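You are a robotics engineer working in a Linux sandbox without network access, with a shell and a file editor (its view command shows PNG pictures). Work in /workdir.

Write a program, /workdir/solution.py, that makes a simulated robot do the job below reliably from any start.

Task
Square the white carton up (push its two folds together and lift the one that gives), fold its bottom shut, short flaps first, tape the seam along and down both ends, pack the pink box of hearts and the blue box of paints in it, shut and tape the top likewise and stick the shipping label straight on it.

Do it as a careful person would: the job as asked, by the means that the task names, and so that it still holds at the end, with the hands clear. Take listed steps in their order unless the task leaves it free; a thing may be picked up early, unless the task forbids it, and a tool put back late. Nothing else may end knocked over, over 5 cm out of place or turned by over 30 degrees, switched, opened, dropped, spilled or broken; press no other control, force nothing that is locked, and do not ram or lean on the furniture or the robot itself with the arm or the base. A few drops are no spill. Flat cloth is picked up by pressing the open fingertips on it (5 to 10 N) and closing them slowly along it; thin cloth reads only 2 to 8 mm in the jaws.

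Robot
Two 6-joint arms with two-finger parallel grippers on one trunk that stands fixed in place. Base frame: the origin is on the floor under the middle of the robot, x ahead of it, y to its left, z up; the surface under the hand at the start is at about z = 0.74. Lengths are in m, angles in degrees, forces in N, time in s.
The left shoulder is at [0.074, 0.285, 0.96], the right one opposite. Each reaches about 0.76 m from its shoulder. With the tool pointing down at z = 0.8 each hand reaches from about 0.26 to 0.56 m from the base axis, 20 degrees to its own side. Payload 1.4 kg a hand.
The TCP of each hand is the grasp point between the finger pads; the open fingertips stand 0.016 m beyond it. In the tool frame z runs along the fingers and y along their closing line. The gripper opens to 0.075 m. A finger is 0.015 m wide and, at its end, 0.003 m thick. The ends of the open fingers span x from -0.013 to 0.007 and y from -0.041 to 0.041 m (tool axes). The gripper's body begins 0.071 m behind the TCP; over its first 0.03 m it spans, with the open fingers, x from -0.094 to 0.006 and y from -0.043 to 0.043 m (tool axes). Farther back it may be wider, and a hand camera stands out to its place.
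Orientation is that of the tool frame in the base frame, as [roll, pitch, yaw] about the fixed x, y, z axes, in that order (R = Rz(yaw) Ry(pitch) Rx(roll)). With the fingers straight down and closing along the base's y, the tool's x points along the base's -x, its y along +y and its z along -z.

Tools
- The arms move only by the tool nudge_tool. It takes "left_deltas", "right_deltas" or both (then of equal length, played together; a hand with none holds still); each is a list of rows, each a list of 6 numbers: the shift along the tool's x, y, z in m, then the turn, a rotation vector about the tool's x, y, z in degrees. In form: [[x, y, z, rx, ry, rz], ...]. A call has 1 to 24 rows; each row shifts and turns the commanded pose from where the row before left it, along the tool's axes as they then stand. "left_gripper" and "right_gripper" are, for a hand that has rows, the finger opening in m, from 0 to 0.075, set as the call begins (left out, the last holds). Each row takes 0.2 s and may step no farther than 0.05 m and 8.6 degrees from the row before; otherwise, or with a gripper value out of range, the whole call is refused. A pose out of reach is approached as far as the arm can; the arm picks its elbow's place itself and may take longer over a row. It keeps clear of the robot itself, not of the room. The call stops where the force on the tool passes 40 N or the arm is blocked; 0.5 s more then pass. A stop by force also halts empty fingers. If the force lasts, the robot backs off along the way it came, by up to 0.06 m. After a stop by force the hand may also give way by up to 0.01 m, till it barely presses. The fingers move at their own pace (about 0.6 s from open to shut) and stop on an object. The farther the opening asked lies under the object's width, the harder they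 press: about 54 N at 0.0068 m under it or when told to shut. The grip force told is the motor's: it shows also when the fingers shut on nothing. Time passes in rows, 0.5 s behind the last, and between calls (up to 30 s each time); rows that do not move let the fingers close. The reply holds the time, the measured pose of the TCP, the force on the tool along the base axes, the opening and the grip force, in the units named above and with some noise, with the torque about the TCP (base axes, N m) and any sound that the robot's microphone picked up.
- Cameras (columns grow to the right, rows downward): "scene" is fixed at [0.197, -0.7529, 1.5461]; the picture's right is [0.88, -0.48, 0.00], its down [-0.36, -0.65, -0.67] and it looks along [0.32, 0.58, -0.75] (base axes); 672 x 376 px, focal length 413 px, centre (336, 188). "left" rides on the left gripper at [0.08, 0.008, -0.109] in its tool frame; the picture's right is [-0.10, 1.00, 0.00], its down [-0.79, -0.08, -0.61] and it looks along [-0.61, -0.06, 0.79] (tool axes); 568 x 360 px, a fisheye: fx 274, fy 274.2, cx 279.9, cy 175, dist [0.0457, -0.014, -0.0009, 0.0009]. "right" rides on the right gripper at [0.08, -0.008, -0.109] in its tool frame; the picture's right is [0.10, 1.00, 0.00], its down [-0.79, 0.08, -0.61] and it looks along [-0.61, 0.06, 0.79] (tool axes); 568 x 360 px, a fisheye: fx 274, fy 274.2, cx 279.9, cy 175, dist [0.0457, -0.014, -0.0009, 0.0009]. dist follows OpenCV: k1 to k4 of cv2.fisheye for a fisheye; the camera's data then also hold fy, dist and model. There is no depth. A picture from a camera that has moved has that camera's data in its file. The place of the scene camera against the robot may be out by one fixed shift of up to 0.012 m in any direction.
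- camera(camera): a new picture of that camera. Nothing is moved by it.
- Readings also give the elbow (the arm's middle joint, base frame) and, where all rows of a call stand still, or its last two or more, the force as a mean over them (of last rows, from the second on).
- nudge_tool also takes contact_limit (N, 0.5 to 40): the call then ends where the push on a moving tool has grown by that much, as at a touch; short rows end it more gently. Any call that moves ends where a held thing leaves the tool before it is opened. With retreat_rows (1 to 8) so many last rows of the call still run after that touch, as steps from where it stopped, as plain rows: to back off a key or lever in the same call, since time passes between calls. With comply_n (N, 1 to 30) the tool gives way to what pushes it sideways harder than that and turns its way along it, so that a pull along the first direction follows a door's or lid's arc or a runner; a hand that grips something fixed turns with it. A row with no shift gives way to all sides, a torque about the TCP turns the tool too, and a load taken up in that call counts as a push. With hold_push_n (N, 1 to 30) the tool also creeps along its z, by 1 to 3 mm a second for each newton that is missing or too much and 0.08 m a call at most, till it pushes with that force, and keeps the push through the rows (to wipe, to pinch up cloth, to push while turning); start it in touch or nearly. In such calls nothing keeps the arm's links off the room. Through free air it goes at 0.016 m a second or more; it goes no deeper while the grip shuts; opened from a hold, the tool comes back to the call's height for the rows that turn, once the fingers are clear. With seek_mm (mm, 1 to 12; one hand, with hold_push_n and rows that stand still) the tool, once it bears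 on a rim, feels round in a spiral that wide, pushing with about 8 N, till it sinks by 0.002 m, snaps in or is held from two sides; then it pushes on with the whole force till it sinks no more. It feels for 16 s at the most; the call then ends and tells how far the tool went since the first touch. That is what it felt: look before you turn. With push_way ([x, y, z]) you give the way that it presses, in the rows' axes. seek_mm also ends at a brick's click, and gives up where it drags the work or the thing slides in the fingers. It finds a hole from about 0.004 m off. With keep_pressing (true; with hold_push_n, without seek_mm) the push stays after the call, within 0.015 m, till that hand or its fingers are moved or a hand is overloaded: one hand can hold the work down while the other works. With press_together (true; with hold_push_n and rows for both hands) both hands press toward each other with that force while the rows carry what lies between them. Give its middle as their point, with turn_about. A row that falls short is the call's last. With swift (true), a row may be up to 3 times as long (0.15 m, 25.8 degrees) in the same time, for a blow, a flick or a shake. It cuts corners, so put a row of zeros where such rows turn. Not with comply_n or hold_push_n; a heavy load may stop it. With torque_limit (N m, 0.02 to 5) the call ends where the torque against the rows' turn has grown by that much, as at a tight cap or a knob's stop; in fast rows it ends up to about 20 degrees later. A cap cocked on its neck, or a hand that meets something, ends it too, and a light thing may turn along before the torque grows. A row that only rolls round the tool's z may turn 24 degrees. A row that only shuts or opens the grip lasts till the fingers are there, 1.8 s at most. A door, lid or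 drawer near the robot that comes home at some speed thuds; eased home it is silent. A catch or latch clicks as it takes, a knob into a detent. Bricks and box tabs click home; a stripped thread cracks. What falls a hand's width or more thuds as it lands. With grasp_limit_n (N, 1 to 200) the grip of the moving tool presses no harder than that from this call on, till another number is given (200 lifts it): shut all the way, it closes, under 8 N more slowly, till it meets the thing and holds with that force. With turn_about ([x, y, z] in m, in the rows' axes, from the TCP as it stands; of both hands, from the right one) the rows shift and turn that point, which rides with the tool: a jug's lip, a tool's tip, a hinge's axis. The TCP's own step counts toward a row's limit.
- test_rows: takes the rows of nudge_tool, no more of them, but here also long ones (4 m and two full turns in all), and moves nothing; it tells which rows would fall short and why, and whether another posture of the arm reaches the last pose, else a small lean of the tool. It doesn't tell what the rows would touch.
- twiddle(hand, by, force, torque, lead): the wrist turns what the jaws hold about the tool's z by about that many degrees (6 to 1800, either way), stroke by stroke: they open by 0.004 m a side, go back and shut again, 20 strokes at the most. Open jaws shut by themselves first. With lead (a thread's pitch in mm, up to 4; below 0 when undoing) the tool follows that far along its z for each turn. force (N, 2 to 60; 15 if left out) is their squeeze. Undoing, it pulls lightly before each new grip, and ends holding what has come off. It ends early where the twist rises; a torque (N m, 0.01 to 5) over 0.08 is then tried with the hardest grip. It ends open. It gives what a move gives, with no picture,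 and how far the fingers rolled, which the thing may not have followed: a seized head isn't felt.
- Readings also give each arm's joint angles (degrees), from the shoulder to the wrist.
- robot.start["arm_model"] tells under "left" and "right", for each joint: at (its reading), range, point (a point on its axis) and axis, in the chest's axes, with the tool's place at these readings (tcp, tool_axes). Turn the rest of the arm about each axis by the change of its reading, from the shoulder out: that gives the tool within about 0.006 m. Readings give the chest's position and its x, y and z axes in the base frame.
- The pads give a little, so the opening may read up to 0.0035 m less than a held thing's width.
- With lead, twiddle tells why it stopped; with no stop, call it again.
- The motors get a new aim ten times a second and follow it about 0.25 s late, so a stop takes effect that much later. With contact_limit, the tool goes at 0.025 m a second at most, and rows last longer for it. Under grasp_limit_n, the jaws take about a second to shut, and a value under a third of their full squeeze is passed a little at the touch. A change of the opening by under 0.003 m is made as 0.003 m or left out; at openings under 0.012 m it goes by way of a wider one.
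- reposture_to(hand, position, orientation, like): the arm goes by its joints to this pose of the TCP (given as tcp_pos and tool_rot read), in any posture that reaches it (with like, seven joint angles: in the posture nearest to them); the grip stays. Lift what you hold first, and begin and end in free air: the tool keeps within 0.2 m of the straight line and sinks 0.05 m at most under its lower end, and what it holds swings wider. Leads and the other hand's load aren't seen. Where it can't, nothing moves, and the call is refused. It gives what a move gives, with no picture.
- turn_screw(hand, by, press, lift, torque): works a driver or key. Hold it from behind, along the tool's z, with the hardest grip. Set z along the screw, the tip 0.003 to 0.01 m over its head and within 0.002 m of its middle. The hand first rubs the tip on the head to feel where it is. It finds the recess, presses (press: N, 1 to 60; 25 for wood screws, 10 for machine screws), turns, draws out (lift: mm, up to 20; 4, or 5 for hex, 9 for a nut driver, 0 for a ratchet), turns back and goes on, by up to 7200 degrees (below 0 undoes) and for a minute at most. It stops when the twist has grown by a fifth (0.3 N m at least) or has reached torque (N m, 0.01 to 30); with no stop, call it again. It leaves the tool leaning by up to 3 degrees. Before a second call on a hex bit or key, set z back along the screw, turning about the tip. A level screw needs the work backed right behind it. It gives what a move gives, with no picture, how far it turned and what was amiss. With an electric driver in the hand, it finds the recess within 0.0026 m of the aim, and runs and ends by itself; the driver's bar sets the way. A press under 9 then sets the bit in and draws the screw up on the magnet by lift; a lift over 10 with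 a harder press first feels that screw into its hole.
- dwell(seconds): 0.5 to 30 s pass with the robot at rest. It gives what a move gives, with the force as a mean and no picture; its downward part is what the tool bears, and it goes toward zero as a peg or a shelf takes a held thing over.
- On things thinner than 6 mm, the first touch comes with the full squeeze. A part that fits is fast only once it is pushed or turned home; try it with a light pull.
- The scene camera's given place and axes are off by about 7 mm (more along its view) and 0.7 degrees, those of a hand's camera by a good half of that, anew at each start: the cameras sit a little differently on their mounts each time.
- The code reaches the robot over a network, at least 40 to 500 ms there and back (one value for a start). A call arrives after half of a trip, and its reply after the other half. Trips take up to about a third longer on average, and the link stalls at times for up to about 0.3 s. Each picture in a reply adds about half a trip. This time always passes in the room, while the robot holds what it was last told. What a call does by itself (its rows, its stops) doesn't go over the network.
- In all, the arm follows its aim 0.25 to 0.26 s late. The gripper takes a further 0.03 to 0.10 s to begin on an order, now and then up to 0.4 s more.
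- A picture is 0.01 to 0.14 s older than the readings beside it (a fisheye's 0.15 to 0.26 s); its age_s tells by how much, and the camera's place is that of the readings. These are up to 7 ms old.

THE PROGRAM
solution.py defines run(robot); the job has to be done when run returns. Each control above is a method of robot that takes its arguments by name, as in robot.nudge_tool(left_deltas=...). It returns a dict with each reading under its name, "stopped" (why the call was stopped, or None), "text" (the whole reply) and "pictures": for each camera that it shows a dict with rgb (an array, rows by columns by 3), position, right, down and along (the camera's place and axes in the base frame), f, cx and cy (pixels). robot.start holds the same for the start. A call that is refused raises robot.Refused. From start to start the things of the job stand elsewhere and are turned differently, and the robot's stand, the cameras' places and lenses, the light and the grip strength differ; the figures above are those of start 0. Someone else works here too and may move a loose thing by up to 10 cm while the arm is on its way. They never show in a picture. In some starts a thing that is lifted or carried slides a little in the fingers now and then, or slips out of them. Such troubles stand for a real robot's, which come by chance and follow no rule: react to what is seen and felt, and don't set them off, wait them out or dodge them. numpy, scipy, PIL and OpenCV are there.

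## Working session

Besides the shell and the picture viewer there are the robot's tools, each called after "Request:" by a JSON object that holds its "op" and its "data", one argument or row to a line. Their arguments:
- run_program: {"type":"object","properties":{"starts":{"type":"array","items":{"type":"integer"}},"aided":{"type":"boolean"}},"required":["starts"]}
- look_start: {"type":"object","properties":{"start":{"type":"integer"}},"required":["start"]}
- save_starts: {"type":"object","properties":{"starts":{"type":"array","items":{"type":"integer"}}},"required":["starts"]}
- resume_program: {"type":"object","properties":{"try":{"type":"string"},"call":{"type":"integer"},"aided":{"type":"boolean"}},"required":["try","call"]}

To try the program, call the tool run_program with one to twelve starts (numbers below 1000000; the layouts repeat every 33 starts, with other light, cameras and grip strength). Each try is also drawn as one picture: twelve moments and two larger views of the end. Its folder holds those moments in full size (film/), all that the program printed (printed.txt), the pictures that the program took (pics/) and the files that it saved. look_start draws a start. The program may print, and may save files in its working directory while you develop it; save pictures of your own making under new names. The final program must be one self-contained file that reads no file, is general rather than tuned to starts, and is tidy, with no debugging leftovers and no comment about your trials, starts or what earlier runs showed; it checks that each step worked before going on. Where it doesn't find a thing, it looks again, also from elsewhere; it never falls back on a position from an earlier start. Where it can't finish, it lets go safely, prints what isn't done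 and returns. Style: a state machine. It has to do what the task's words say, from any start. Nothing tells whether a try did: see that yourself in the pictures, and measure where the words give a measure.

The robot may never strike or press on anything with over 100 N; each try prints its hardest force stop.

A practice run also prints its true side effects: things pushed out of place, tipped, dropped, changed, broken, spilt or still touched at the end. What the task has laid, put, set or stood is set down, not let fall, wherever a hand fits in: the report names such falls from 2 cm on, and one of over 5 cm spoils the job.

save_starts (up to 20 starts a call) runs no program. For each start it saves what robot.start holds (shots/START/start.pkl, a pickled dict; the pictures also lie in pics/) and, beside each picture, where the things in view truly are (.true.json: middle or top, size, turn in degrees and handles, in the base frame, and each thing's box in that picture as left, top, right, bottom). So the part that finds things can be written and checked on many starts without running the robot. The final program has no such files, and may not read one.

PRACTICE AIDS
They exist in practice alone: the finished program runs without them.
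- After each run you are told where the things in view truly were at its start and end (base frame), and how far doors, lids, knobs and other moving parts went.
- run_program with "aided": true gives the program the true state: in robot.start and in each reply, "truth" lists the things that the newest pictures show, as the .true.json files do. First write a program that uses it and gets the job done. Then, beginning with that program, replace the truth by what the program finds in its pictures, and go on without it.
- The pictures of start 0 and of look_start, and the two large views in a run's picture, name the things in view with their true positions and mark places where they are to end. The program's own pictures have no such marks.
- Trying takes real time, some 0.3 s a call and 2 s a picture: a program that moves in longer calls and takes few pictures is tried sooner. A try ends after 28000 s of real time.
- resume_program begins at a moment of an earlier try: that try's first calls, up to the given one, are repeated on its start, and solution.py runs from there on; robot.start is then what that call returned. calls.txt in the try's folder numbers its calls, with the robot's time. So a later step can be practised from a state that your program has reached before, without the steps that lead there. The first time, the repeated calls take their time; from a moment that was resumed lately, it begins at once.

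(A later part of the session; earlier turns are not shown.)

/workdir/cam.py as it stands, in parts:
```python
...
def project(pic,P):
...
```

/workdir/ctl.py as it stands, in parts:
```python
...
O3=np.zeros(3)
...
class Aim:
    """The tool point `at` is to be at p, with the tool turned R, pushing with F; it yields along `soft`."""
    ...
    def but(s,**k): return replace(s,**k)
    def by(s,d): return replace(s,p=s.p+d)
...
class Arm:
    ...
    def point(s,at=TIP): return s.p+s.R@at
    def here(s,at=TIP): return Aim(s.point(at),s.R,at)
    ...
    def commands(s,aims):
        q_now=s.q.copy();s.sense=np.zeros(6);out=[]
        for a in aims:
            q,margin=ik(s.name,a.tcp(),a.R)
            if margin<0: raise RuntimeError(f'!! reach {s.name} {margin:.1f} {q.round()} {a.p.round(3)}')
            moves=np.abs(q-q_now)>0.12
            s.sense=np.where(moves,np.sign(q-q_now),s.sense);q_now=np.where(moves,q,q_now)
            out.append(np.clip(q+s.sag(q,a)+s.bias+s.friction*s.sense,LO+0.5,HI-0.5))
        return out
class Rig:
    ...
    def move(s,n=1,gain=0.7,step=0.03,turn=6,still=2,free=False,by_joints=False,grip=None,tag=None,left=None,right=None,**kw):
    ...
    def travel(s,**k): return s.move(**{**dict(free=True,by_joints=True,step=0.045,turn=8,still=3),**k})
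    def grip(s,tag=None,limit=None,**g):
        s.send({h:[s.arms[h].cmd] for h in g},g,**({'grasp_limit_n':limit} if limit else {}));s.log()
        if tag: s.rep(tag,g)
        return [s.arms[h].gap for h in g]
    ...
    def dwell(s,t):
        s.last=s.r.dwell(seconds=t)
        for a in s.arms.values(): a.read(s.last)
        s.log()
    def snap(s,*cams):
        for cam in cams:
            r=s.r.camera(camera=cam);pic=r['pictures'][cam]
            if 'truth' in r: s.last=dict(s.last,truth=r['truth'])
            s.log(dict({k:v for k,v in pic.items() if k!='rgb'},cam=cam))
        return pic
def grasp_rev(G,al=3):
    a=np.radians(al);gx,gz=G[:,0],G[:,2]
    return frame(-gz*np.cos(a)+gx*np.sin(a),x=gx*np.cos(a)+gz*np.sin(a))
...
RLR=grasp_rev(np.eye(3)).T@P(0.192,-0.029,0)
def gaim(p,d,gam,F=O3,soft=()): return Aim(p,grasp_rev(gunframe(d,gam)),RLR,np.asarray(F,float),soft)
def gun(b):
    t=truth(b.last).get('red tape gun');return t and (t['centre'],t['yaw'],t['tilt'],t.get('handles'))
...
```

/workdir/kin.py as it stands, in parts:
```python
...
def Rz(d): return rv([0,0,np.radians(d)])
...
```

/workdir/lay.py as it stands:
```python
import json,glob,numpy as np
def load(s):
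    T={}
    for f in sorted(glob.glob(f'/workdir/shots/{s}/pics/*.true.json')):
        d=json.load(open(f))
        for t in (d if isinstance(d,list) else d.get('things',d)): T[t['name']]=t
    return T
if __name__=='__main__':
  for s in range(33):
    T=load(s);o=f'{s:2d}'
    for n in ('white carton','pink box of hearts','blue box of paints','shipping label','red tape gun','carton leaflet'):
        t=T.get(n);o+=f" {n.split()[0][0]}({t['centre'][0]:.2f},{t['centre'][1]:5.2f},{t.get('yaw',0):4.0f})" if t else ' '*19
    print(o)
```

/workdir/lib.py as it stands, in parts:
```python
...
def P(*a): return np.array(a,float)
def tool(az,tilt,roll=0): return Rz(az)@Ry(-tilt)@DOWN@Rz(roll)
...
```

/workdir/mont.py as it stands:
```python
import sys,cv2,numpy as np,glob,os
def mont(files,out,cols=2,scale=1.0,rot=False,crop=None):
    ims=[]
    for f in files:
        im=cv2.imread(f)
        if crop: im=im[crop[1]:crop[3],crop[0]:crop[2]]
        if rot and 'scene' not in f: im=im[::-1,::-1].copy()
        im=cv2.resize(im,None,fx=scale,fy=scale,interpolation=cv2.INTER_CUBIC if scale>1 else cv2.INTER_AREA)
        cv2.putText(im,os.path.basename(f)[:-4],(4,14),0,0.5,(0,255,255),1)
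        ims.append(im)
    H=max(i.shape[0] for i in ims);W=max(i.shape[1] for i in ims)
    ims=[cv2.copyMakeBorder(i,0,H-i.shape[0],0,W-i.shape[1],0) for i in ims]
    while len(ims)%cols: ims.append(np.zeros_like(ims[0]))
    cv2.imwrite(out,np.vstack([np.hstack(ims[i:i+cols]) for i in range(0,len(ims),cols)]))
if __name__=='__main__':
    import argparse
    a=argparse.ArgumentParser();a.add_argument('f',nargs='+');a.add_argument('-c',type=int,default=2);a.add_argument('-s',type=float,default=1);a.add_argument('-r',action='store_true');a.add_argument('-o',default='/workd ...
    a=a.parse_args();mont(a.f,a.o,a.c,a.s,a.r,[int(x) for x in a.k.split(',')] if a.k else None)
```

View /workdir/v/m.png

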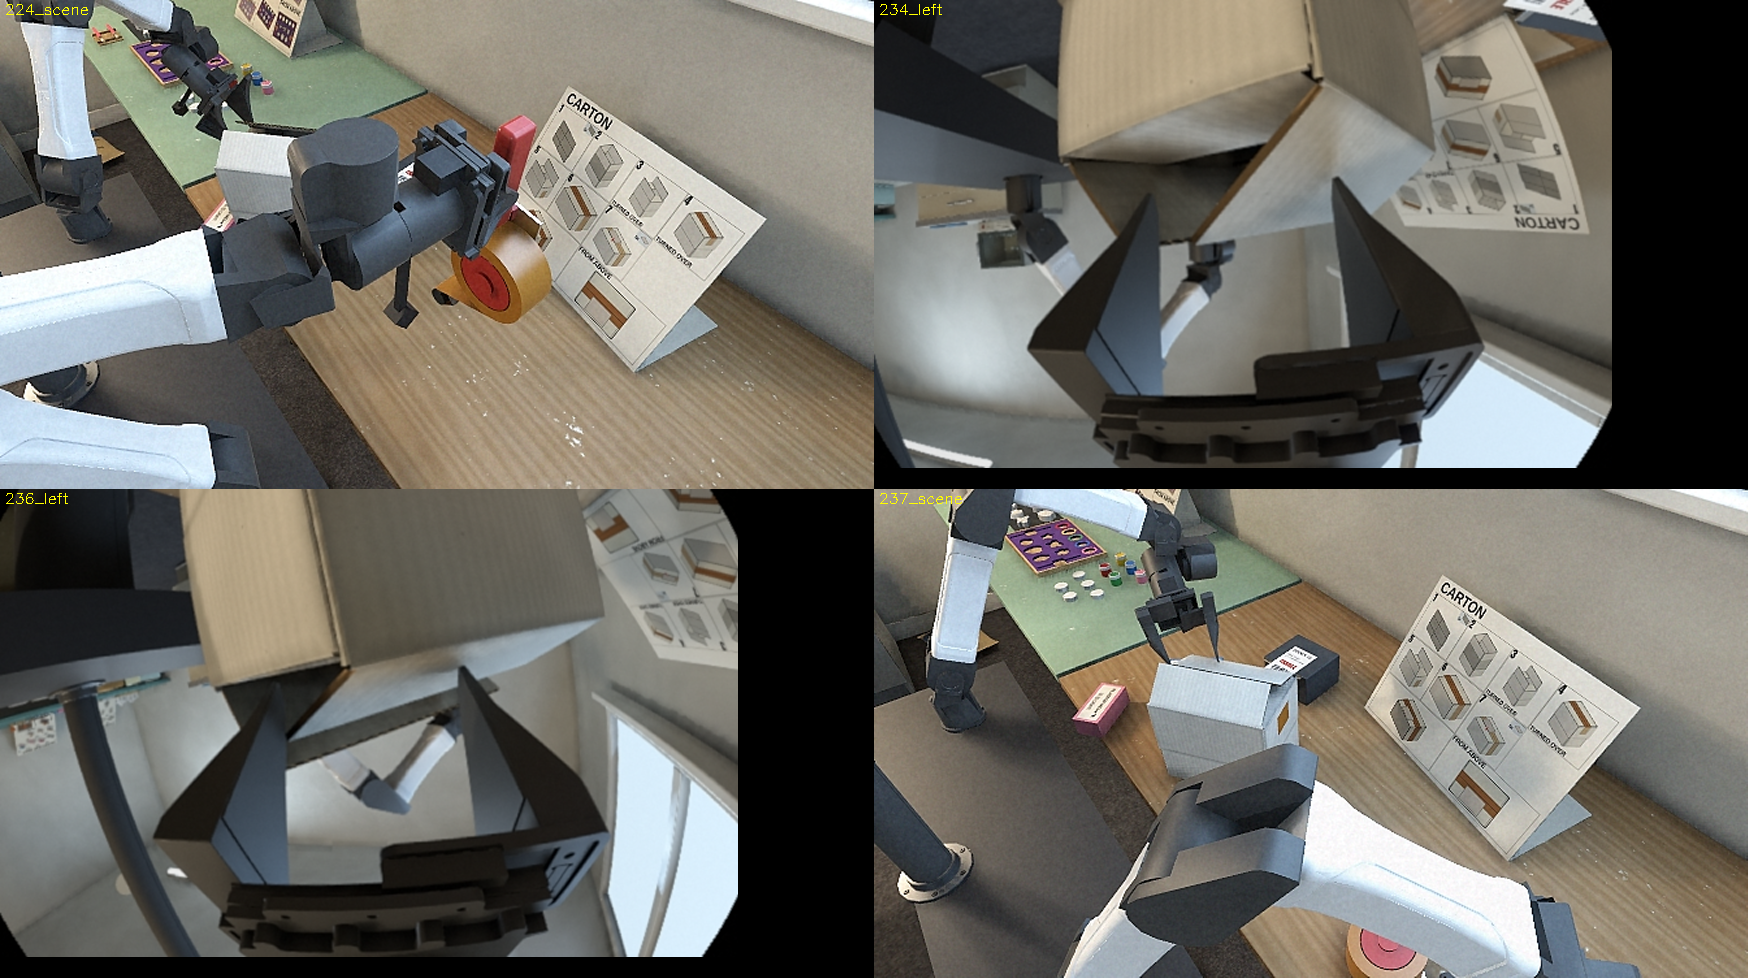

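```bash
cd /workdir && ls runs/047_start18/film; tail -16 runs/047_start18/calls.txt | cut -c1-150; python3 mont.py $(ls runs/047_start18/film/*.png | head -6) -c 3 -s 0.9
```

```text
00_206s.png
01_217s.png
02_229s.png
03_242s.png
04_256s.png
05_271s.png
06_286s.png
07_302s.png
08_316s.png
09_333s.png
10_340s.png
11_340s.png
173 310.2 s camera
174 310.6 s camera
175 315.7 s nudge_tool
176 316.0 s camera
177 321.8 s nudge_tool
178 324.7 s nudge_tool
179 326.7 s nudge_tool
180 328.1 s nudge_tool
181 329.5 s nudge_tool
182 330.7 s nudge_tool
183 332.7 s nudge_tool
184 335.9 s nudge_tool
185 336.1 s camera
186 338.9 s nudge_tool
187 339.1 s camera
188 339.6 s camera
```

View /workdir/v/m.png

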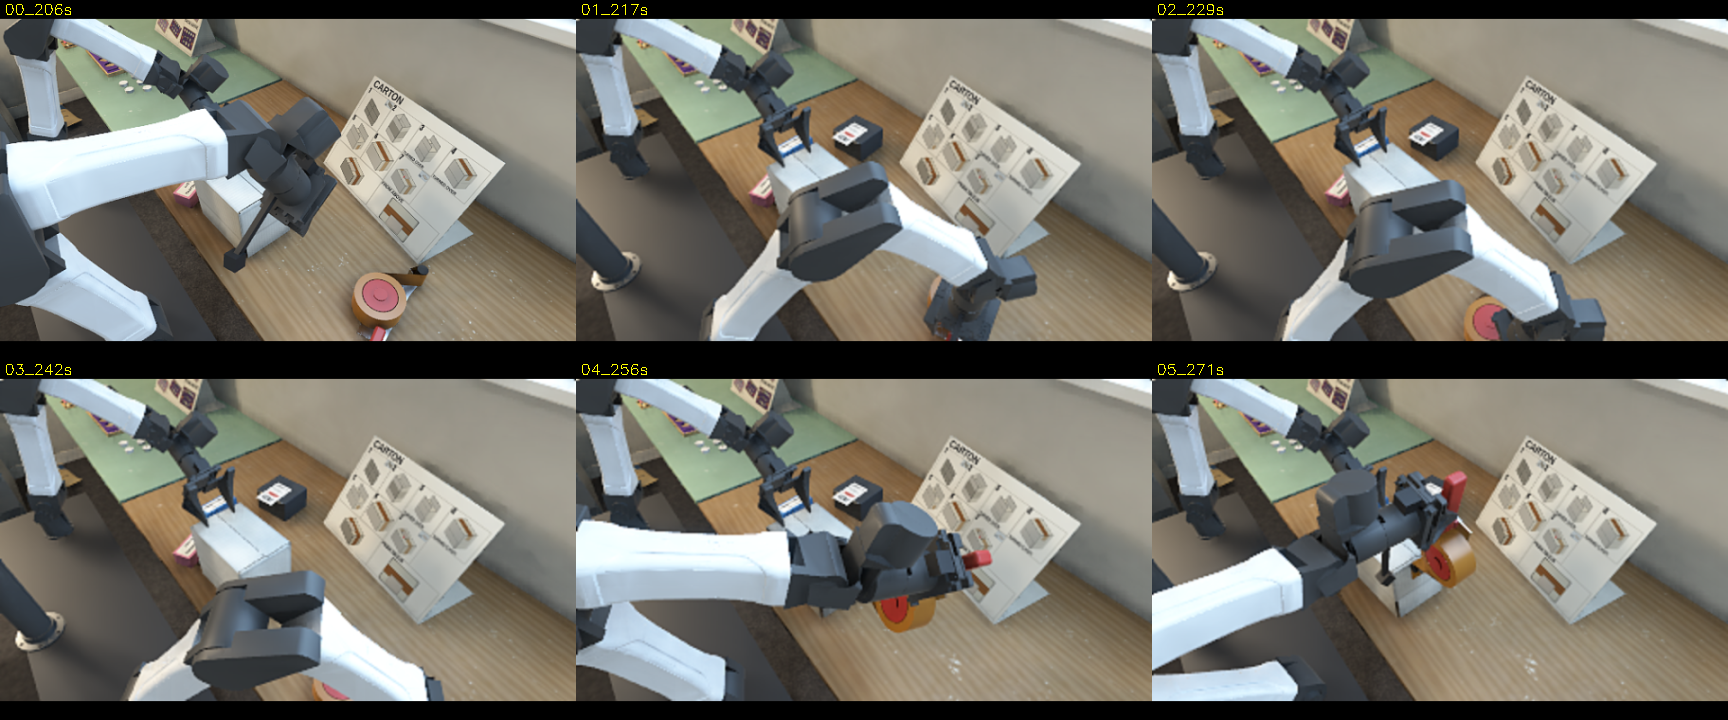

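```bash
cd /workdir && python3 mont.py $(ls runs/047_start18/film/*.png | sed -n 7,10p) -c 2 -s 1.1; diff <(head -174 runs/047_start18/calls.txt | cut -d' ' -f1-2) <(cut -d' ' -f1-2 runs/046_start18/calls.txt) | head -8; tail -5 runs/046_start18/calls.txt
```

```text
125,174c125,174
< 125 231.3
< 126 233.3
< 127 233.5
< 128 239.3
< 129 240.7
< 130 242.3
< 131 243.6
170 307.4 s nudge_tool
171 308.8 s nudge_tool
172 310.8 s nudge_tool
173 311.1 s camera
174 311.5 s camera
```

View /workdir/v/m.png

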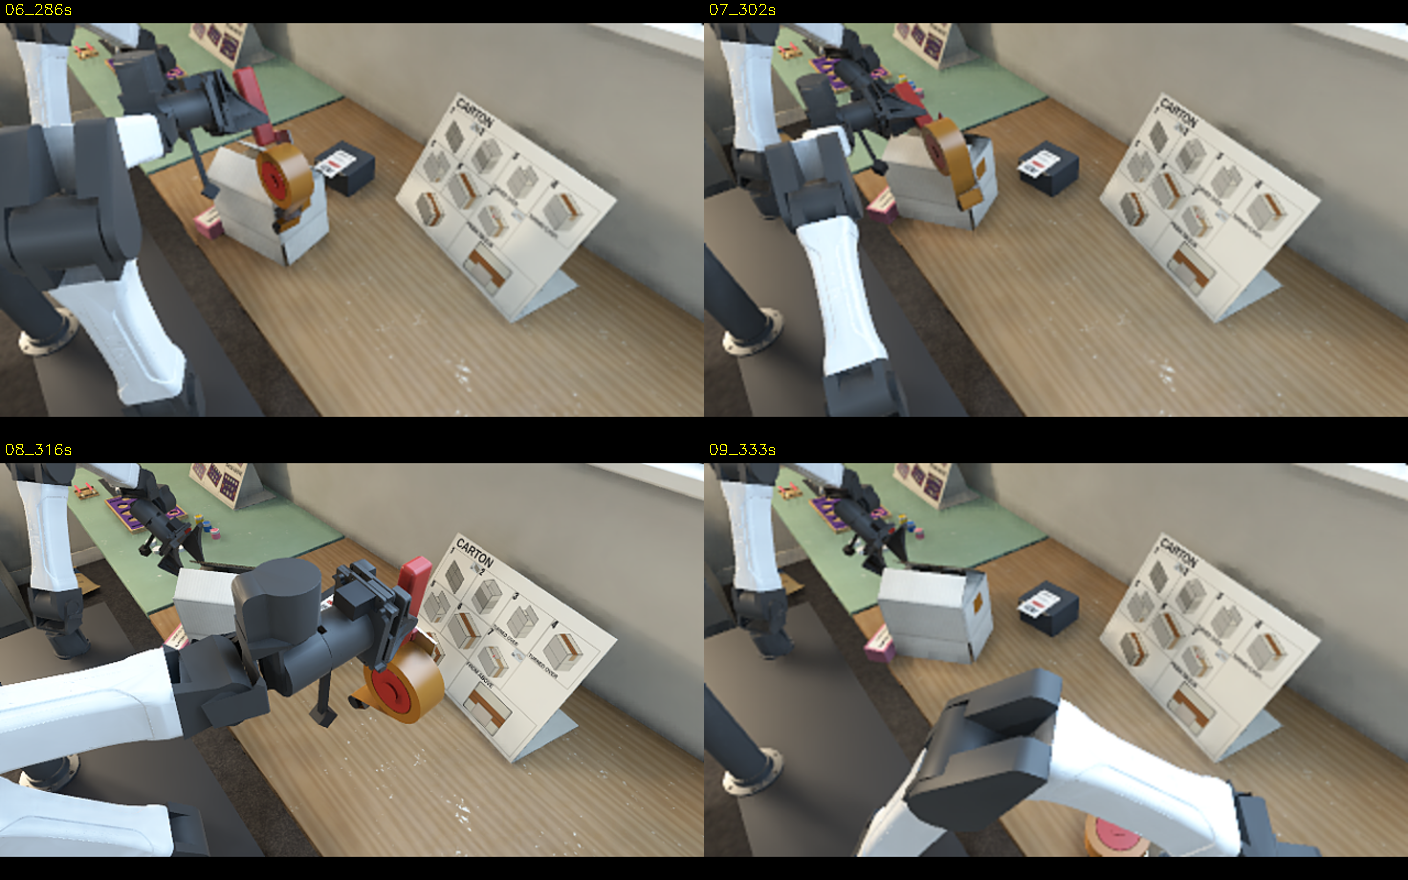

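```bash
cd /workdir
cat > solution.py <<'E'
import sys; sys.path.insert(0,'/workdir')
from ctl import *
def run(robot):
    b=Rig(robot,('046_start18',137));r=b.right;l=b.left
    c=P(0.394,-0.058,0.914);u=Rz(-87)[:,0];v=np.cross(Z,u);d=-u
    A=lambda a,z,g,F=O3,soft=(): gaim(c+u*a+Z*z,d,g,F,soft)
    rol=lambda: np.array([u,v,Z])@(r.point(RLR)-c)
    H=Aim(c,tool(-87,55),F=-Z*15,soft=[Z])
    b.move(2,left=H.but(F=-Z*9),gain=0.5,grip={'left':0.045},tag='slide');b.move(left=H,gain=0.5,tag='hold')
    b.move(2,right=A(0.14,-0.05,-15),tag='pre')
    b.move(right=A(0.122,-0.05,-15))
    b.move(right=A(0.115,-0.05,-15,d*4),gain=0.3,tag='touch')
    for z in (-0.03,-0.014): b.move(right=A(0.115,z,-15,d*4,[u]),gain=0.5,tag=z)
    a=rol()[0]
    b.move(right=A(a,-0.012,-15,d*1.5),gain=0.5,tag='ease')
    for i in range(4):
        b.move(right=A(a,0.018,-15,Z*1),gain=0.7,tag='up')
        if rol()[2]>0.014: break
    b.move(right=A(a-0.02,0.018,-15,d*1),gain=0.5,tag='over')
    b.move(right=A(a-0.025,0.015,-15,-Z*10),gain=0.3,tag='on')
    b.move(right=A(0.06,0.015,-12,d*1.5-Z*10,[Z]),gain=0.5,tag='top')
    b.snap('scene')
    h=l.here();l.aim=h
    b.move(left=[h.by(Z*0.02),h.by(Z*0.03-u*0.2)],free=True)
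    b.travel(left=Aim(P(0.40,0.36,0.84),tool(-95,45)),tag='away')
    for a,g in ((0.03,-5),(-0.005,5),(-0.035,20),(-0.06,35),(-0.08,48)): b.move(right=A(a,0.015,g,d*1.5-Z*10,[Z]),gain=0.5,tag=a)
    z0=rol()[2]
    for a in np.arange(-0.092,-0.132,-0.006):
        b.move(right=A(a,z0,55,d*1.5-Z*5),gain=0,tag=round(a,3))
        if rol()[2]<z0-0.005: break
    a=rol()[0]+0.002
    for z in (-0.015,-0.03,-0.045,-0.06): b.move(right=A(a,z,58,-Z*1.5),gain=0.4,tag=z)
    b.snap('left')
    for g in (50,42,34,26):
        b.move(right=A(a-0.003,-0.06,g,-Z*1.5),gain=0.3,tag=g)
        if 'snap' in ''.join(b.heard): break
    b.move(right=A(a-0.02,-0.05,g),tag='off');b.move(right=A(a-0.02,0.06,g),tag='off')
    b.snap('left')
    b.travel(right=[A(0,0.07,10),A(0.2,0.05,-10)])
    G2=Rz(65);p2=P(0.36,-0.53,0.769);g=Aim(p2,grasp_rev(G2),O3)
    b.travel(right=g.by(Z*0.12));b.move(2,right=g.by(Z*0.012));r.weight=1;b.move(right=g,gain=0);r.weight=0
    b.grip(right=0.06);b.move(right=g.by(Z*0.1),free=True);print(gun(b))
    b.travel(left=Aim(P(0.40,0.10,0.94),tool(-85,55)),grip={'left':0.075});b.snap('left')
    b.travel(left=Aim(P(0.40,0.10,0.90),tool(-110,60)));b.snap('left','scene')
E
python3 dry.py
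```

```text
9 over r e[0 5 -7] 1d F[0 1 -5] BW=92 Bb=90 Fb=90 Lb=90 Rb=90 |[0.323, -0.06, 0.861] y-87 t90
#150 on r e[-84 -104 -114] 28d F[1 1 -8] BW=92 Bb=90 Fb=90 Lb=90 Rb=90 |[0.323, -0.06, 0.861] y-87 t90
#151 top r e[-73 -45 -196] 17d F[1 1 -6] BW=92 Bb=90 Fb=90 Lb=90 Rb=90 |[0.323, -0.06, 0.861] y-87 t90

  File "/workdir/ctl.py", line 122, in travel
    def travel(s,**k): return s.move(**{**dict(free=True,by_joints=True,step=0.045,turn=8,still=3),**k})
                              ~~~~~~^^^^^^^^^^^^^^^^^^^^^^^^^^^^^^^^^^^^^^^^^^^^^^^^^^^^^^^^^^^^^^^^^^^^
  File "/workdir/ctl.py", line 104, in move
    Q={h:[ik(h,*s.arms[h].cmd)[0]]+s.arms[h].commands(paths[h]) for h in ways};poses={h:[] for h in ways}
                                   ~~~~~~~~~~~~~~~~~~^^^^^^^^^^
  File "/workdir/ctl.py", line 50, in commands
    if margin<0: raise RuntimeError(f'!! reach {s.name} {margin:.1f} {q.round()} {a.p.round(3)}')
                 ^^^^^^^^^^^^^^^^^^^^^^^^^^^^^^^^^^^^^^^^^^^^^^^^^^^^^^^^^^^^^^^^^^^^^^^^^^^^^^^^
RuntimeError: !! reach left -4.9 [ -21.   38.   93.   72.   51. -123.] [0.404 0.34  0.824]
```

```bash
cd /workdir && sed -i 's/P(0.40,0.36,0.84),tool(-95,45)/P(0.40,0.33,0.82),tool(-85,40)/' solution.py && python3 dry.py | tail -3
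```

```text
                 ^^^^^^^^^^^^^^^^^^^^^^^^^^^^^^^^^^^^^^^^^^^^^^^^^^^^^^^^^^^^^^^^^^^^^^^^^^^^^^^^
RuntimeError: !! reach right -3.5 [ 46.  27. 159. -92. 133.   4.] [ 0.395 -0.076  0.697]
```

```bash
cd /workdir && sed -i 's/out.append(np.clip(q+s.sag(q,a)/out.append(q if DRY else np.clip(q+s.sag(q,a)/' ctl.py && python3 dry.py | tail -3
```

```text
dry ok
```

Request:
{"op": "resume_program", "data": {
  "try": "046_start18",
  "call": 137,
  "aided": true
}}

```text
start 18: the program ran to its end; ended at 343 s after 48 calls; force stops 0; side effects: none; picture: runs/048_start18/film.png
truly, at the start (base frame, m): white carton middle [0.378, -0.111, 0.742], turned -94.0 degrees; pink box of hearts middle [0.339, 0.121, 0.76], turned 117.0 degrees; white carton inside top [0.334, -0.108, 0.813], turned -94.0 degrees; blue box of paints middle [0.488, 0.243, 0.757], turned -82.0 degrees; shipping label middle [0.629, 0.124, 0.815], turned -79.0 degrees; white carton front bottom flap middle [0.292, -0.105, 0.742], turned to 0.0 degrees (shut 90.0, open 0.0); white carton left bottom flap middle [0.298, -0.076, 0.748], turned to 0.0 degrees (shut 90.0, open 0.0); white carton back bottom flap middle [0.283, -0.245, 0.751], turned to 0.0 degrees (shut 90.0, open 0.0); white carton left wall middle [0.38, -0.081, 0.748], turned to 2.0 degrees (shut 90.0, open 0.0); white carton back wall middle [0.37, -0.25, 0.751], turned to 178.0 degrees (shut 90.0, open 0.0); white carton right bottom flap middle [0.285, -0.275, 0.744], turned to -0.0 degrees (shut 90.0, open 0.0); white carton right wall middle [0.368, -0.281, 0.744], turned to 2.0 degrees (shut 90.0, open 0.0); white carton left top flap middle [0.463, -0.086, 0.748], turned to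 0.0 degrees (shut 90.0, open 0.0); white carton front top flap middle [0.465, -0.116, 0.742], turned to 0.0 degrees (shut 90.0, open 0.0); white carton back top flap middle [0.456, -0.256, 0.751], turned to 0.0 degrees (shut 90.0, open 0.0); red tape gun middle [0.455, -0.464, 0.769], turned 21.0 degrees
truly, at the end (base frame, m): white carton middle [0.322, -0.088, 0.861], turned -86.0 degrees; pink box of hearts middle [0.339, 0.122, 0.76], turned 117.0 degrees; white carton inside top [0.393, -0.083, 0.906], turned -86.0 degrees; blue box of paints middle [0.488, 0.243, 0.757], turned -82.0 degrees; shipping label middle [0.63, 0.124, 0.815], turned -79.0 degrees; white carton left wall middle [0.387, 0.017, 0.861], turned to 88.2 degrees (shut 90.0, open 0.0); red tape gun middle [0.374, -0.469, 0.769], turned 64.0 degrees; white carton left bottom flap middle [0.388, -0.019, 0.908], turned to 90.0 degrees (shut 90.0, open 0.0); white carton left top flap middle [0.387, 0.016, 0.779], turned to 1.0 degrees (shut 90.0, open 0.0); white carton back bottom flap middle [0.43, -0.085, 0.912], turned to 90.2 degrees (shut 90.0, open 0.0); white carton front bottom flap middle [0.357, -0.085, 0.912], turned to 90.3 degrees (shut 90.0, open 0.0); white carton back wall middle [0.465, -0.082, 0.861], turned to 91.8 degrees (shut 90.0, open 0.0); white carton back top flap middle [0.465, -0.082, 0.775], turned to 0.3 degrees (shut 90.0, open 0.0); white carton front top flap middle [0.322, -0.087, 0.775], turned to 1.2 degrees (shut 90.0, open 0.0); label feeder middle [0.662, 0.13, 0.777], turned -79.0 degrees; white carton right wall middle [0.4, -0.187, 0.861], turned to 88.2 degrees (shut 90.0, open 0.0)
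truly, parts that move: white carton front bottom flap turns from 90 (shut) to 0 (open) degrees: 0 at the start, 0 to 90.3 on the way, 90.3 at the end; white carton left bottom flap turns from 90 (shut) to 0 (open) degrees: 0 at the start, 0 to 90 on the way, 90 at the end; white carton back bottom flap turns from 90 (shut) to 0 (open) degrees: 0 at the start, 0 to 90.3 on the way, 90.2 at the end; white carton left wall turns from 90 (shut) to 0 (open) degrees: 2 at the start, 2 to 88.2 on the way, 88.2 at the end; white carton back wall turns from 90 (shut) to 0 (open) degrees: 178 at the start, 91.8 to 178 on the way, 91.8 at the end; white carton right bottom flap turns from 90 (shut) to 0 (open) degrees: -0 at the start, -0 to 90 on the way, 90 at the end; white carton right wall turns from 90 (shut) to 0 (open) degrees: 2 at the start, 2 to 88.2 on the way, 88.2 at the end; white carton left top flap turns from 90 (shut) to 0 (open) degrees: 0 at the start, 0 to 1.1 on the way, 1 at the end
2] BW=92 Bb=90 Fb=90 Lb=90 Rb=90 |[0.323, -0.06, 0.861] y-87 t90
#147 ease r e[-1 -2 -2] 0d F[-2 1 1] BW=92 Bb=90 Fb=90 Lb=90 Rb=90 |[0.323, -0.06, 0.861] y-87 t90
#148 up r e[7 4 17] 3d F[-1 0 1] BW=92 Bb=90 Fb=90 Lb=90 Rb=90 |[0.323, -0.06, 0.861] y-87 t90
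#149 over r e[-3 8 1] 2d F[1 1 -2] BW=92 Bb=90 Fb=90 Lb=90 Rb=90 |[0.323, -0.06, 0.861] y-87 t90
   >> ['heard: rip']
#150 on r e[-2 0 -1] 0d F[1 0 -12] BW=92 Bb=90 Fb=90 Lb=90 Rb=90 |[0.323, -0.06, 0.861] y-87 t90
   >> ['heard: rip']
#151 top r e[-1 8 -3] 1d F[-1 0 -10] BW=92 Bb=90 Fb=90 Lb=90 Rb=90 |[0.323, -0.06, 0.861] y-87 t90
#154 away l e[1 0 5] 0d F[0 0 -2] BW=92 Bb=90 Fb=90 Lb=90 Rb=90 |[0.323, -0.06, 0.861] y-87 t90
   >> ['heard: rip']
#155 0.03 r e[1 14 1] 3d F[-1 -1 -9] BW=92 Bb=90 Fb=90 Lb=90 Rb=90 |[0.323, -0.06, 0.861] y-87 t90
   >> ['heard: rip']
#156 -0.005 r e[1 4 3] 1d F[-1 0 -10] BW=92 Bb=90 Fb=90 Lb=90 Rb=90 |[0.323, -0.06, 0.861] y-87 t90
   >> ['heard: rip']
#157 -0.035 r e[0 -1 5] 1d F[-1 0 -9] BW=92 Bb=90 Fb=90 Lb=90 Rb=90 |[0.323, -0.06, 0.861] y-87 t90
   >> ['heard: rip']
#158 -0.06 r e[-1 -8 5] 1d F[-1 0 -9] BW=92 Bb=90 Fb=90 Lb=90 Rb=90 |[0.323, -0.06, 0.861] y-87 t90
   >> ['heard: rip']
#159 -0.08 r e[-2 -4 4] 1d F[0 1 -8] BW=92 Bb=90 Fb=90 Lb=90 Rb=90 |[0.323, -0.06, 0.861] y-87 t90
   >> ['heard: rip']
#160 -0.092 r e[-2 0 1] 0d F[0 1 -3] BW=92 Bb=90 Fb=90 Lb=90 Rb=90 |[0.323, -0.06, 0.861] y-87 t90
#161 -0.098 r e[0 1 1] 1d F[-1 1 -3] BW=92 Bb=90 Fb=90 Lb=90 Rb=90 |[0.323, -0.06, 0.861] y-87 t90
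#162 -0.104 r e[0 0 1] 0d F[0 1 -3] BW=92 Bb=90 Fb=90 Lb=90 Rb=90 |[0.323, -0.06, 0.861] y-87 t90
#163 -0.11 r e[-2 10 -15] 2d F[0 0 -1] BW=92 Bb=90 Fb=90 Lb=90 Rb=90 |[0.323, -0.062, 0.861] y-87 t90
#164 -0.015 r e[-2 -9 14] 2d F[0 0 -1] BW=92 Bb=90 Fb=90 Lb=90 Rb=90 |[0.324, -0.073, 0.861] y-86 t90
   >> ['heard: rip']
#165 -0.03 r e[0 -11 26] 4d F[0 -1 -5] BW=92 Bb=90 Fb=90 Lb=90 Rb=90 |[0.324, -0.074, 0.861] y-86 t90
#166 -0.045 r e[0 -10 39] 5d F[0 -2 -8] BW=92 Bb=90 Fb=90 Lb=90 Rb=90 |[0.324, -0.074, 0.861] y-86 t90
#167 -0.06 r e[2 -10 48] 7d F[0 -3 -12] BW=92 Bb=90 Fb=90 Lb=90 Rb=90 |[0.324, -0.075, 0.861] y-86 t90
   >> ['heard: snap']
#169 50 r e[-1 2 -53] 3d F[-1 1 1] BW=92 Bb=90 Fb=90 Rb=90 |[0.322, -0.088, 0.861] y-86 t90
#170 off r e[1 8 -18] 4d F[-1 0 0] BW=92 Bb=90 Fb=90 Rb=90 |[0.322, -0.088, 0.861] y-86 t90
#171 off r e[0 0 -17] 1d F[-1 0 0] BW=92 Bb=90 Fb=90 Rb=90 |[0.322, -0.088, 0.861] y-86 t90
([0.374, -0.469, 0.769], 64.0, 0, [[0.349, -0.56, 0.769]])
```

```bash
cd /workdir && ./pr 1 14 | cut -c1-110; ./lp 6 -c 2 -s 1.1
```

```text
#139 slide l e[0 1 1] 0d F[0 0 -9] BW=92 Bb=90 Fb=90 Lb=90 Rb=90 |[0.323, -0.06, 0.861] y-87 t90
#140 hold l e[3 0 -1] 1d F[0 0 -14] BW=92 Bb=90 Fb=90 Lb=90 Rb=90 |[0.323, -0.06, 0.861] y-87 t90
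#142 pre r e[0 -1 1] 0d F[-2 -1 2] BW=92 Bb=90 Fb=90 Lb=90 Rb=90 |[0.323, -0.06, 0.861] y-87 t90
#144 touch r e[1 -2 0] 1d F[-3 3 2] BW=92 Bb=90 Fb=90 Lb=90 Rb=90 |[0.323, -0.06, 0.861] y-87 t90
 >> ['heard: rip']
#145 -0.03 r e[3 -1 4] 1d F[-2 4 1] BW=92 Bb=90 Fb=90 Lb=90 Rb=90 |[0.323, -0.06, 0.861] y-87 t90
#146 -0.014 r e[1 -2 0] 1d F[-3 3 2] BW=92 Bb=90 Fb=90 Lb=90 Rb=90 |[0.323, -0.06, 0.861] y-87 t90
#147 ease r e[-1 -2 -2] 0d F[-2 1 1] BW=92 Bb=90 Fb=90 Lb=90 Rb=90 |[0.323, -0.06, 0.861] y-87 t90
#148 up r e[7 4 17] 3d F[-1 0 1] BW=92 Bb=90 Fb=90 Lb=90 Rb=90 |[0.323, -0.06, 0.861] y-87 t90
#149 over r e[-3 8 1] 2d F[1 1 -2] BW=92 Bb=90 Fb=90 Lb=90 Rb=90 |[0.323, -0.06, 0.861] y-87 t90
 >> ['heard: rip']
#150 on r e[-2 0 -1] 0d F[1 0 -12] BW=92 Bb=90 Fb=90 Lb=90 Rb=90 |[0.323, -0.06, 0.861] y-87 t90
 >> ['heard: rip']
#151 top r e[-1 8 -3] 1d F[-1 0 -10] BW=92 Bb=90 Fb=90 Lb=90 Rb=90 |[0.323, -0.06, 0.861] y-87 t90
```

View /workdir/v/m.png

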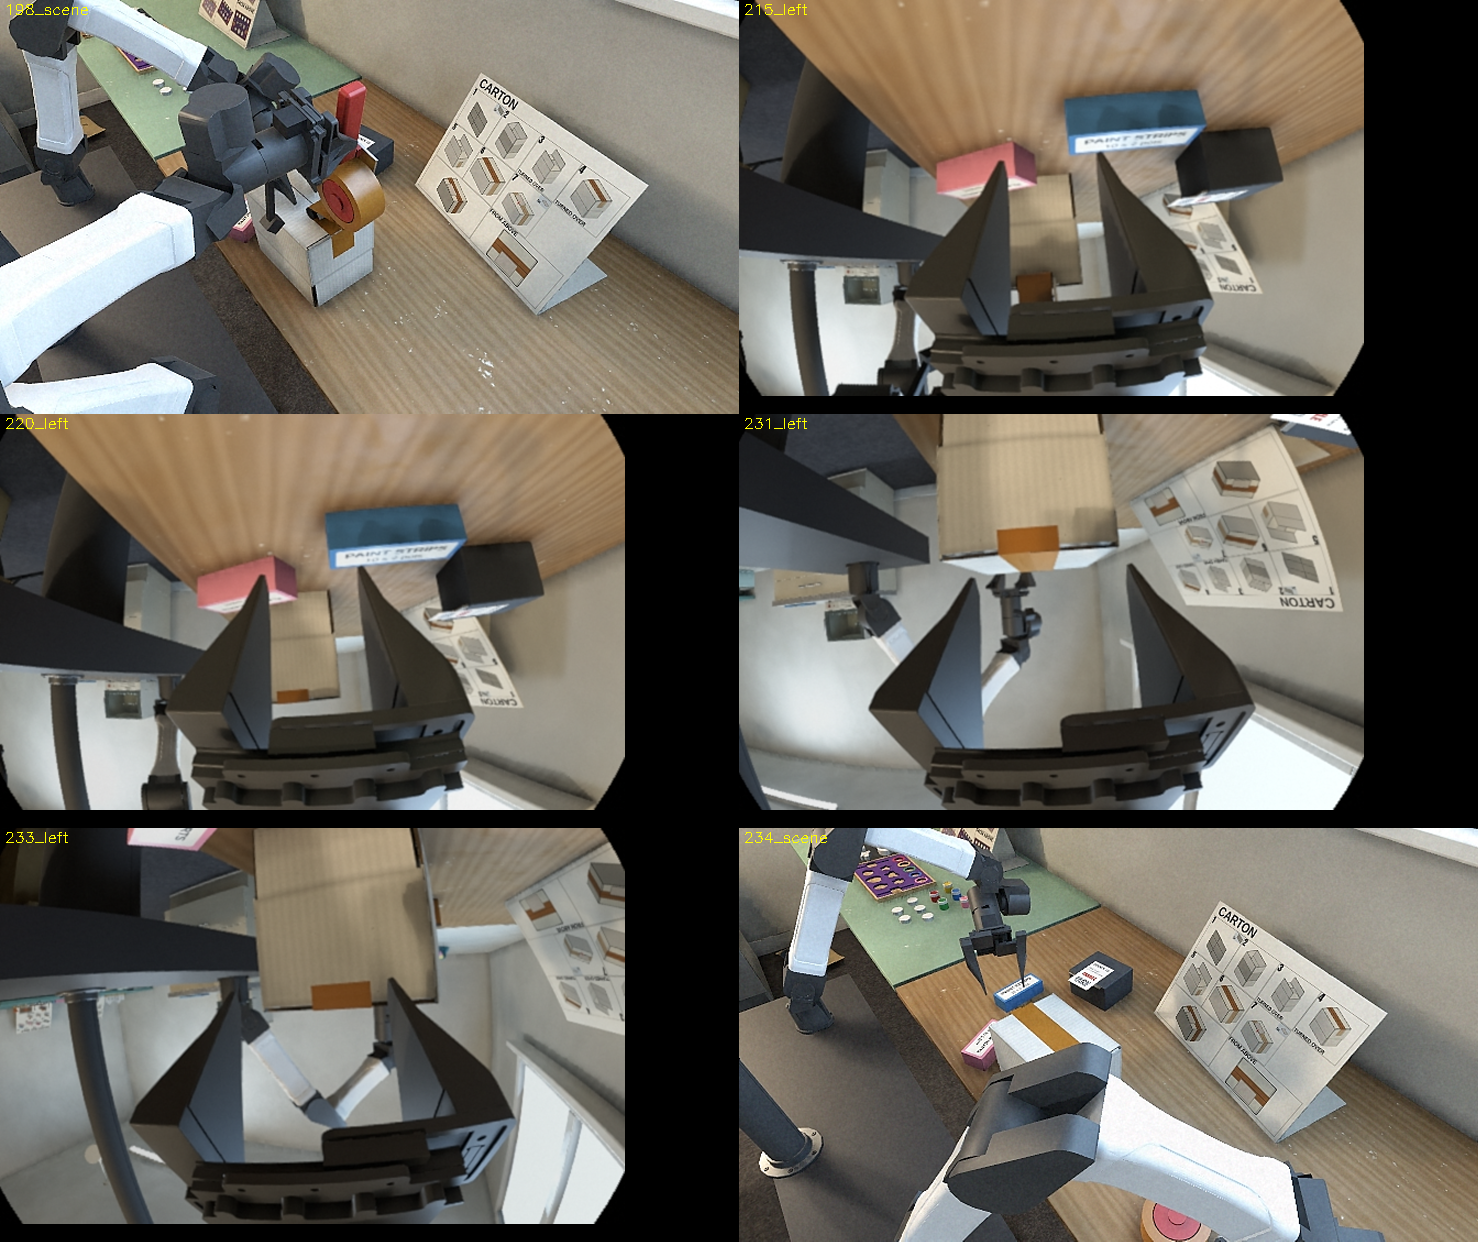

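```bash
cd /workdir && python3 - <<'E'
import cv2,numpy as np
L=[('046_start18/pics/208_scene',(190,90,330,200)),('046_start18/pics/219_scene',(190,60,330,170)),('045_start18/pics/213_scene',(190,100,330,210)),('048_start18/pics/198_scene',(250,130,390,240)),('047_start18/pics/224_scene',(310,160,450,270)),('048_start18/pics/215_left',(200,190,340,300))]
ims=[cv2.resize(cv2.imread(f'runs/{f}.png')[k[1]:k[3],k[0]:k[2]],None,fx=4.2,fy=4.2,interpolation=cv2.INTER_CUBIC) for f,k in L]
cv2.imwrite('v/m.png',np.vstack([np.hstack(ims[:3]),np.hstack(ims[3:])]))
E
```

```text
(no output)
```

View /workdir/v/m.png

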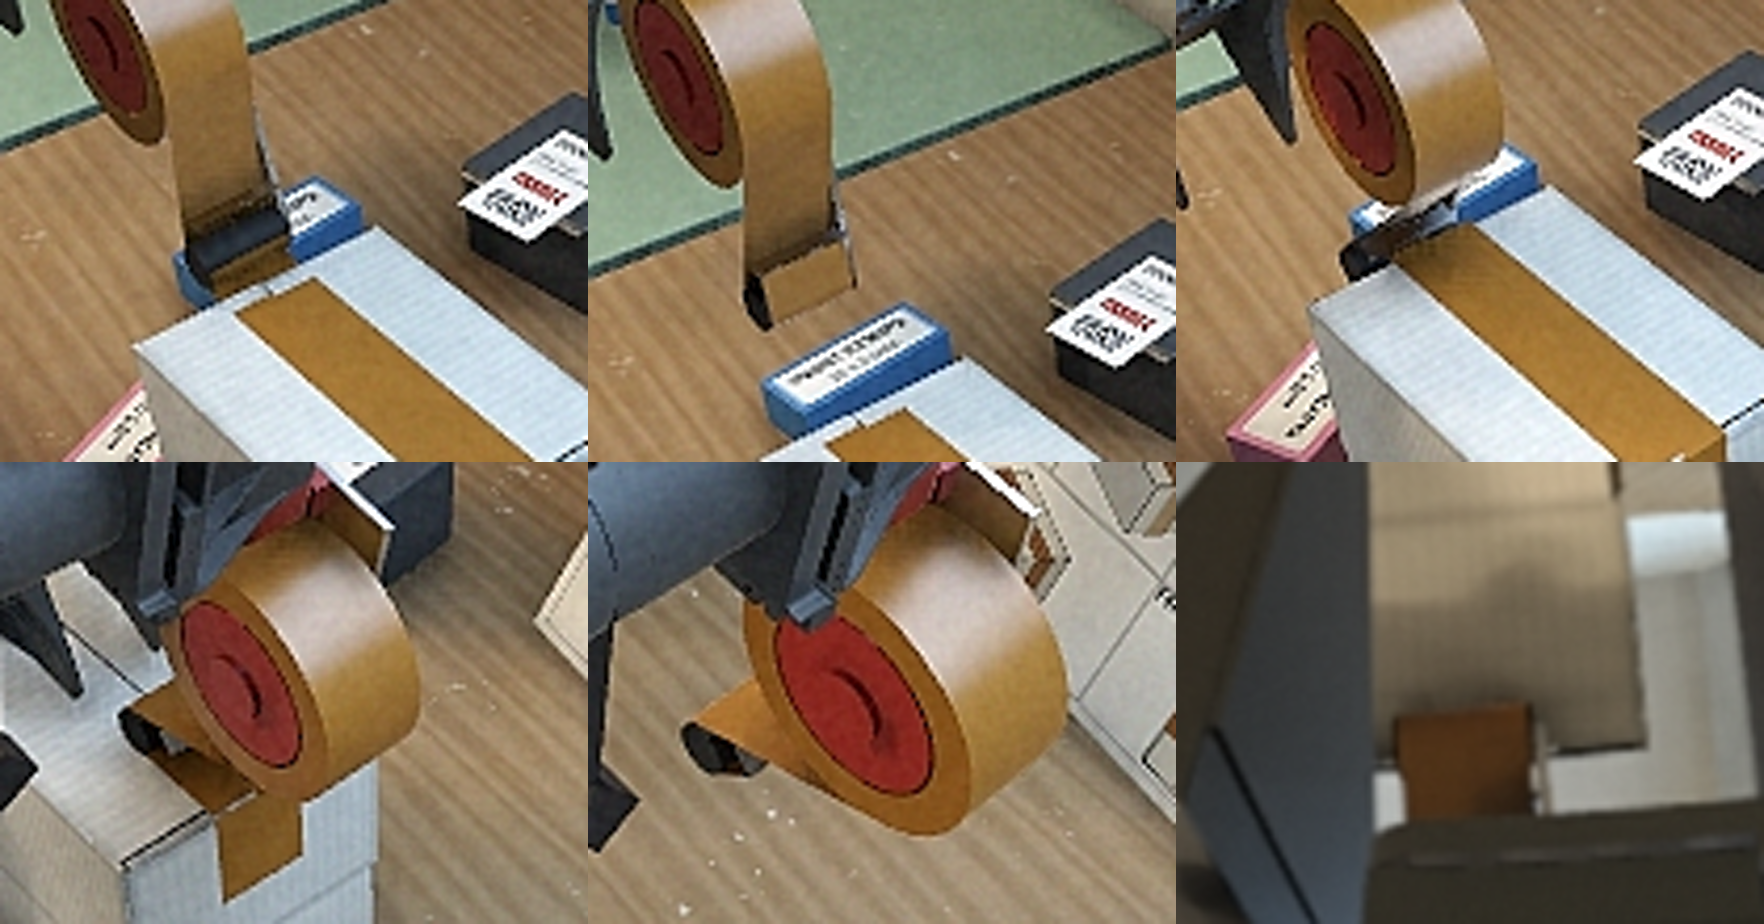

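```bash
cd /workdir
cat > solution.py <<'E'
import sys; sys.path.insert(0,'/workdir')
from ctl import *
def run(robot):
    b=Rig(robot,('048_start18',185));r=b.right;l=b.left
    p=P(0.474,-0.368,0.769)
    for k,(az,dx,dy) in enumerate(((-10,0,0),(-10,0.0,0.03),(-10,0.03,0.0))):
        R=tool(az,22);cam=p+P(dx,dy,0.13)
        b.travel(right=Aim(cam,R,P(0.08,-0.008,-0.109)),grip={'right':0.075});b.dwell(0.5);b.snap('right')
E
python3 dry.py | tail -3; tail -1 runs/048_start18/calls.txt
```

```text
dry ok
185 342.9 s camera
```

Request:
{"op": "resume_program", "data": {
  "try": "048_start18",
  "call": 185,
  "aided": true
}}

```text
start 18: the program ran to its end; ended at 356 s after 9 calls; force stops 0; side effects: none; picture: runs/049_start18/film.png
truly, at the start (base frame, m): white carton middle [0.378, -0.111, 0.742], turned -94.0 degrees; pink box of hearts middle [0.339, 0.121, 0.76], turned 117.0 degrees; white carton inside top [0.334, -0.108, 0.813], turned -94.0 degrees; blue box of paints middle [0.488, 0.243, 0.757], turned -82.0 degrees; shipping label middle [0.629, 0.124, 0.815], turned -79.0 degrees; white carton front bottom flap middle [0.292, -0.105, 0.742], turned to 0.0 degrees (shut 90.0, open 0.0); white carton left bottom flap middle [0.298, -0.076, 0.748], turned to 0.0 degrees (shut 90.0, open 0.0); white carton back bottom flap middle [0.283, -0.245, 0.751], turned to 0.0 degrees (shut 90.0, open 0.0); white carton left wall middle [0.38, -0.081, 0.748], turned to 2.0 degrees (shut 90.0, open 0.0); white carton back wall middle [0.37, -0.25, 0.751], turned to 178.0 degrees (shut 90.0, open 0.0); white carton right bottom flap middle [0.285, -0.275, 0.744], turned to -0.0 degrees (shut 90.0, open 0.0); white carton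 right wall middle [0.368, -0.281, 0.744], turned to 2.0 degrees (shut 90.0, open 0.0); white carton left top flap middle [0.463, -0.086, 0.748], turned to 0.0 degrees (shut 90.0, open 0.0); white carton front top flap middle [0.465, -0.116, 0.742], turned to 0.0 degrees (shut 90.0, open 0.0); white carton back top flap middle [0.456, -0.256, 0.751], turned to 0.0 degrees (shut 90.0, open 0.0); red tape gun middle [0.455, -0.464, 0.769], turned 21.0 degrees
truly, at the end (base frame, m): white carton middle [0.322, -0.088, 0.861], turned -86.0 degrees; pink box of hearts middle [0.339, 0.122, 0.76], turned 117.0 degrees; white carton inside top [0.393, -0.083, 0.906], turned -86.0 degrees; blue box of paints middle [0.488, 0.243, 0.757], turned -82.0 degrees; shipping label middle [0.63, 0.124, 0.815], turned -79.0 degrees; white carton left wall middle [0.387, 0.017, 0.861], turned to 88.2 degrees (shut 90.0, open 0.0); white carton left bottom flap middle [0.388, -0.019, 0.908], turned to 90.0 degrees (shut 90.0, open 0.0); white carton left top flap middle [0.387, 0.016, 0.779], turned to 1.0 degrees (shut 90.0, open 0.0); carton leaflet middle [0.773, -0.241, 0.873], turned -100.0 degrees; white carton back bottom flap middle [0.43, -0.085, 0.912], turned to 90.2 degrees (shut 90.0, open 0.0); white carton front bottom flap middle [0.357, -0.085, 0.912], turned to 90.3 degrees (shut 90.0, open 0.0); white carton back wall middle [0.465, -0.082, 0.861], turned to 91.8 degrees (shut 90.0, open 0.0); white carton back top flap middle [0.465, -0.082, 0.775], turned to 0.3 degrees (shut 90.0, open 0.0); white carton front top flap middle [0.322, -0.087, 0.775], turned to 1.2 degrees (shut 90.0, open 0.0); red tape gun middle [0.371, -0.476, 0.769], turned 65.0 degrees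; label feeder middle [0.662, 0.13, 0.777], turned -79.0 degrees
truly, parts that move: white carton front bottom flap turns from 90 (shut) to 0 (open) degrees: 0 at the start, 0 to 90.3 on the way, 90.3 at the end; white carton left bottom flap turns from 90 (shut) to 0 (open) degrees: 0 at the start, 0 to 90 on the way, 90 at the end; white carton back bottom flap turns from 90 (shut) to 0 (open) degrees: 0 at the start, 0 to 90.3 on the way, 90.2 at the end; white carton left wall turns from 90 (shut) to 0 (open) degrees: 2 at the start, 2 to 88.2 on the way, 88.2 at the end; white carton back wall turns from 90 (shut) to 0 (open) degrees: 178 at the start, 91.8 to 178 on the way, 91.8 at the end; white carton right bottom flap turns from 90 (shut) to 0 (open) degrees: -0 at the start, -0 to -0 on the way, -0 at the end; white carton right wall turns from 90 (shut) to 0 (open) degrees: 2 at the start, 2 to 88.2 on the way, 88.2 at the end; white carton left top flap turns from 90 (shut) to 0 (open) degrees: 0 at the start, 0 to 1.1 on the way, 1 at the end
```

```bash
cd /workdir && cat > t2.py <<'E'
import glob,json,cv2,numpy as np
from cam import *
from kin import *
ims=[]
for f in sorted(glob.glob('runs/049_start18/pics/*right.png')):
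    pic=json.load(open(f[:-3]+'json'));pic={k:np.array(v) if isinstance(v,list) else v for k,v in pic.items()};im=cv2.imread(f)
    res=0.0002;X,Y=np.meshgrid(np.arange(-0.07,0.045,res),np.arange(0.07,-0.05,-res))
    Pn=np.stack([X+0.135,Y-0.045,np.zeros_like(X)],-1)@Rz(64).T+[0.374,-0.469,0.769]
    uv=project(pic,Pn).astype(np.float32);o=cv2.remap(im,uv[...,0],uv[...,1],cv2.INTER_CUBIC)
    o=(255*(o/255.)**0.6).astype(np.uint8)
    for x in np.arange(-0.06,0.05,0.01):
        for y in np.arange(-0.04,0.07,0.01): cv2.circle(o,(int((x+0.07)/res),int((0.07-y)/res)),2 if abs(x)<1e-6 or abs(y)<1e-6 else 1,(0,255,0),-1)
    ims.append(np.vstack([o,cv2.resize(im,(o.shape[1],364))]))
cv2.imwrite('v/m.png',np.hstack(ims))
E
python3 t2.py
```

```text
(no output)
```

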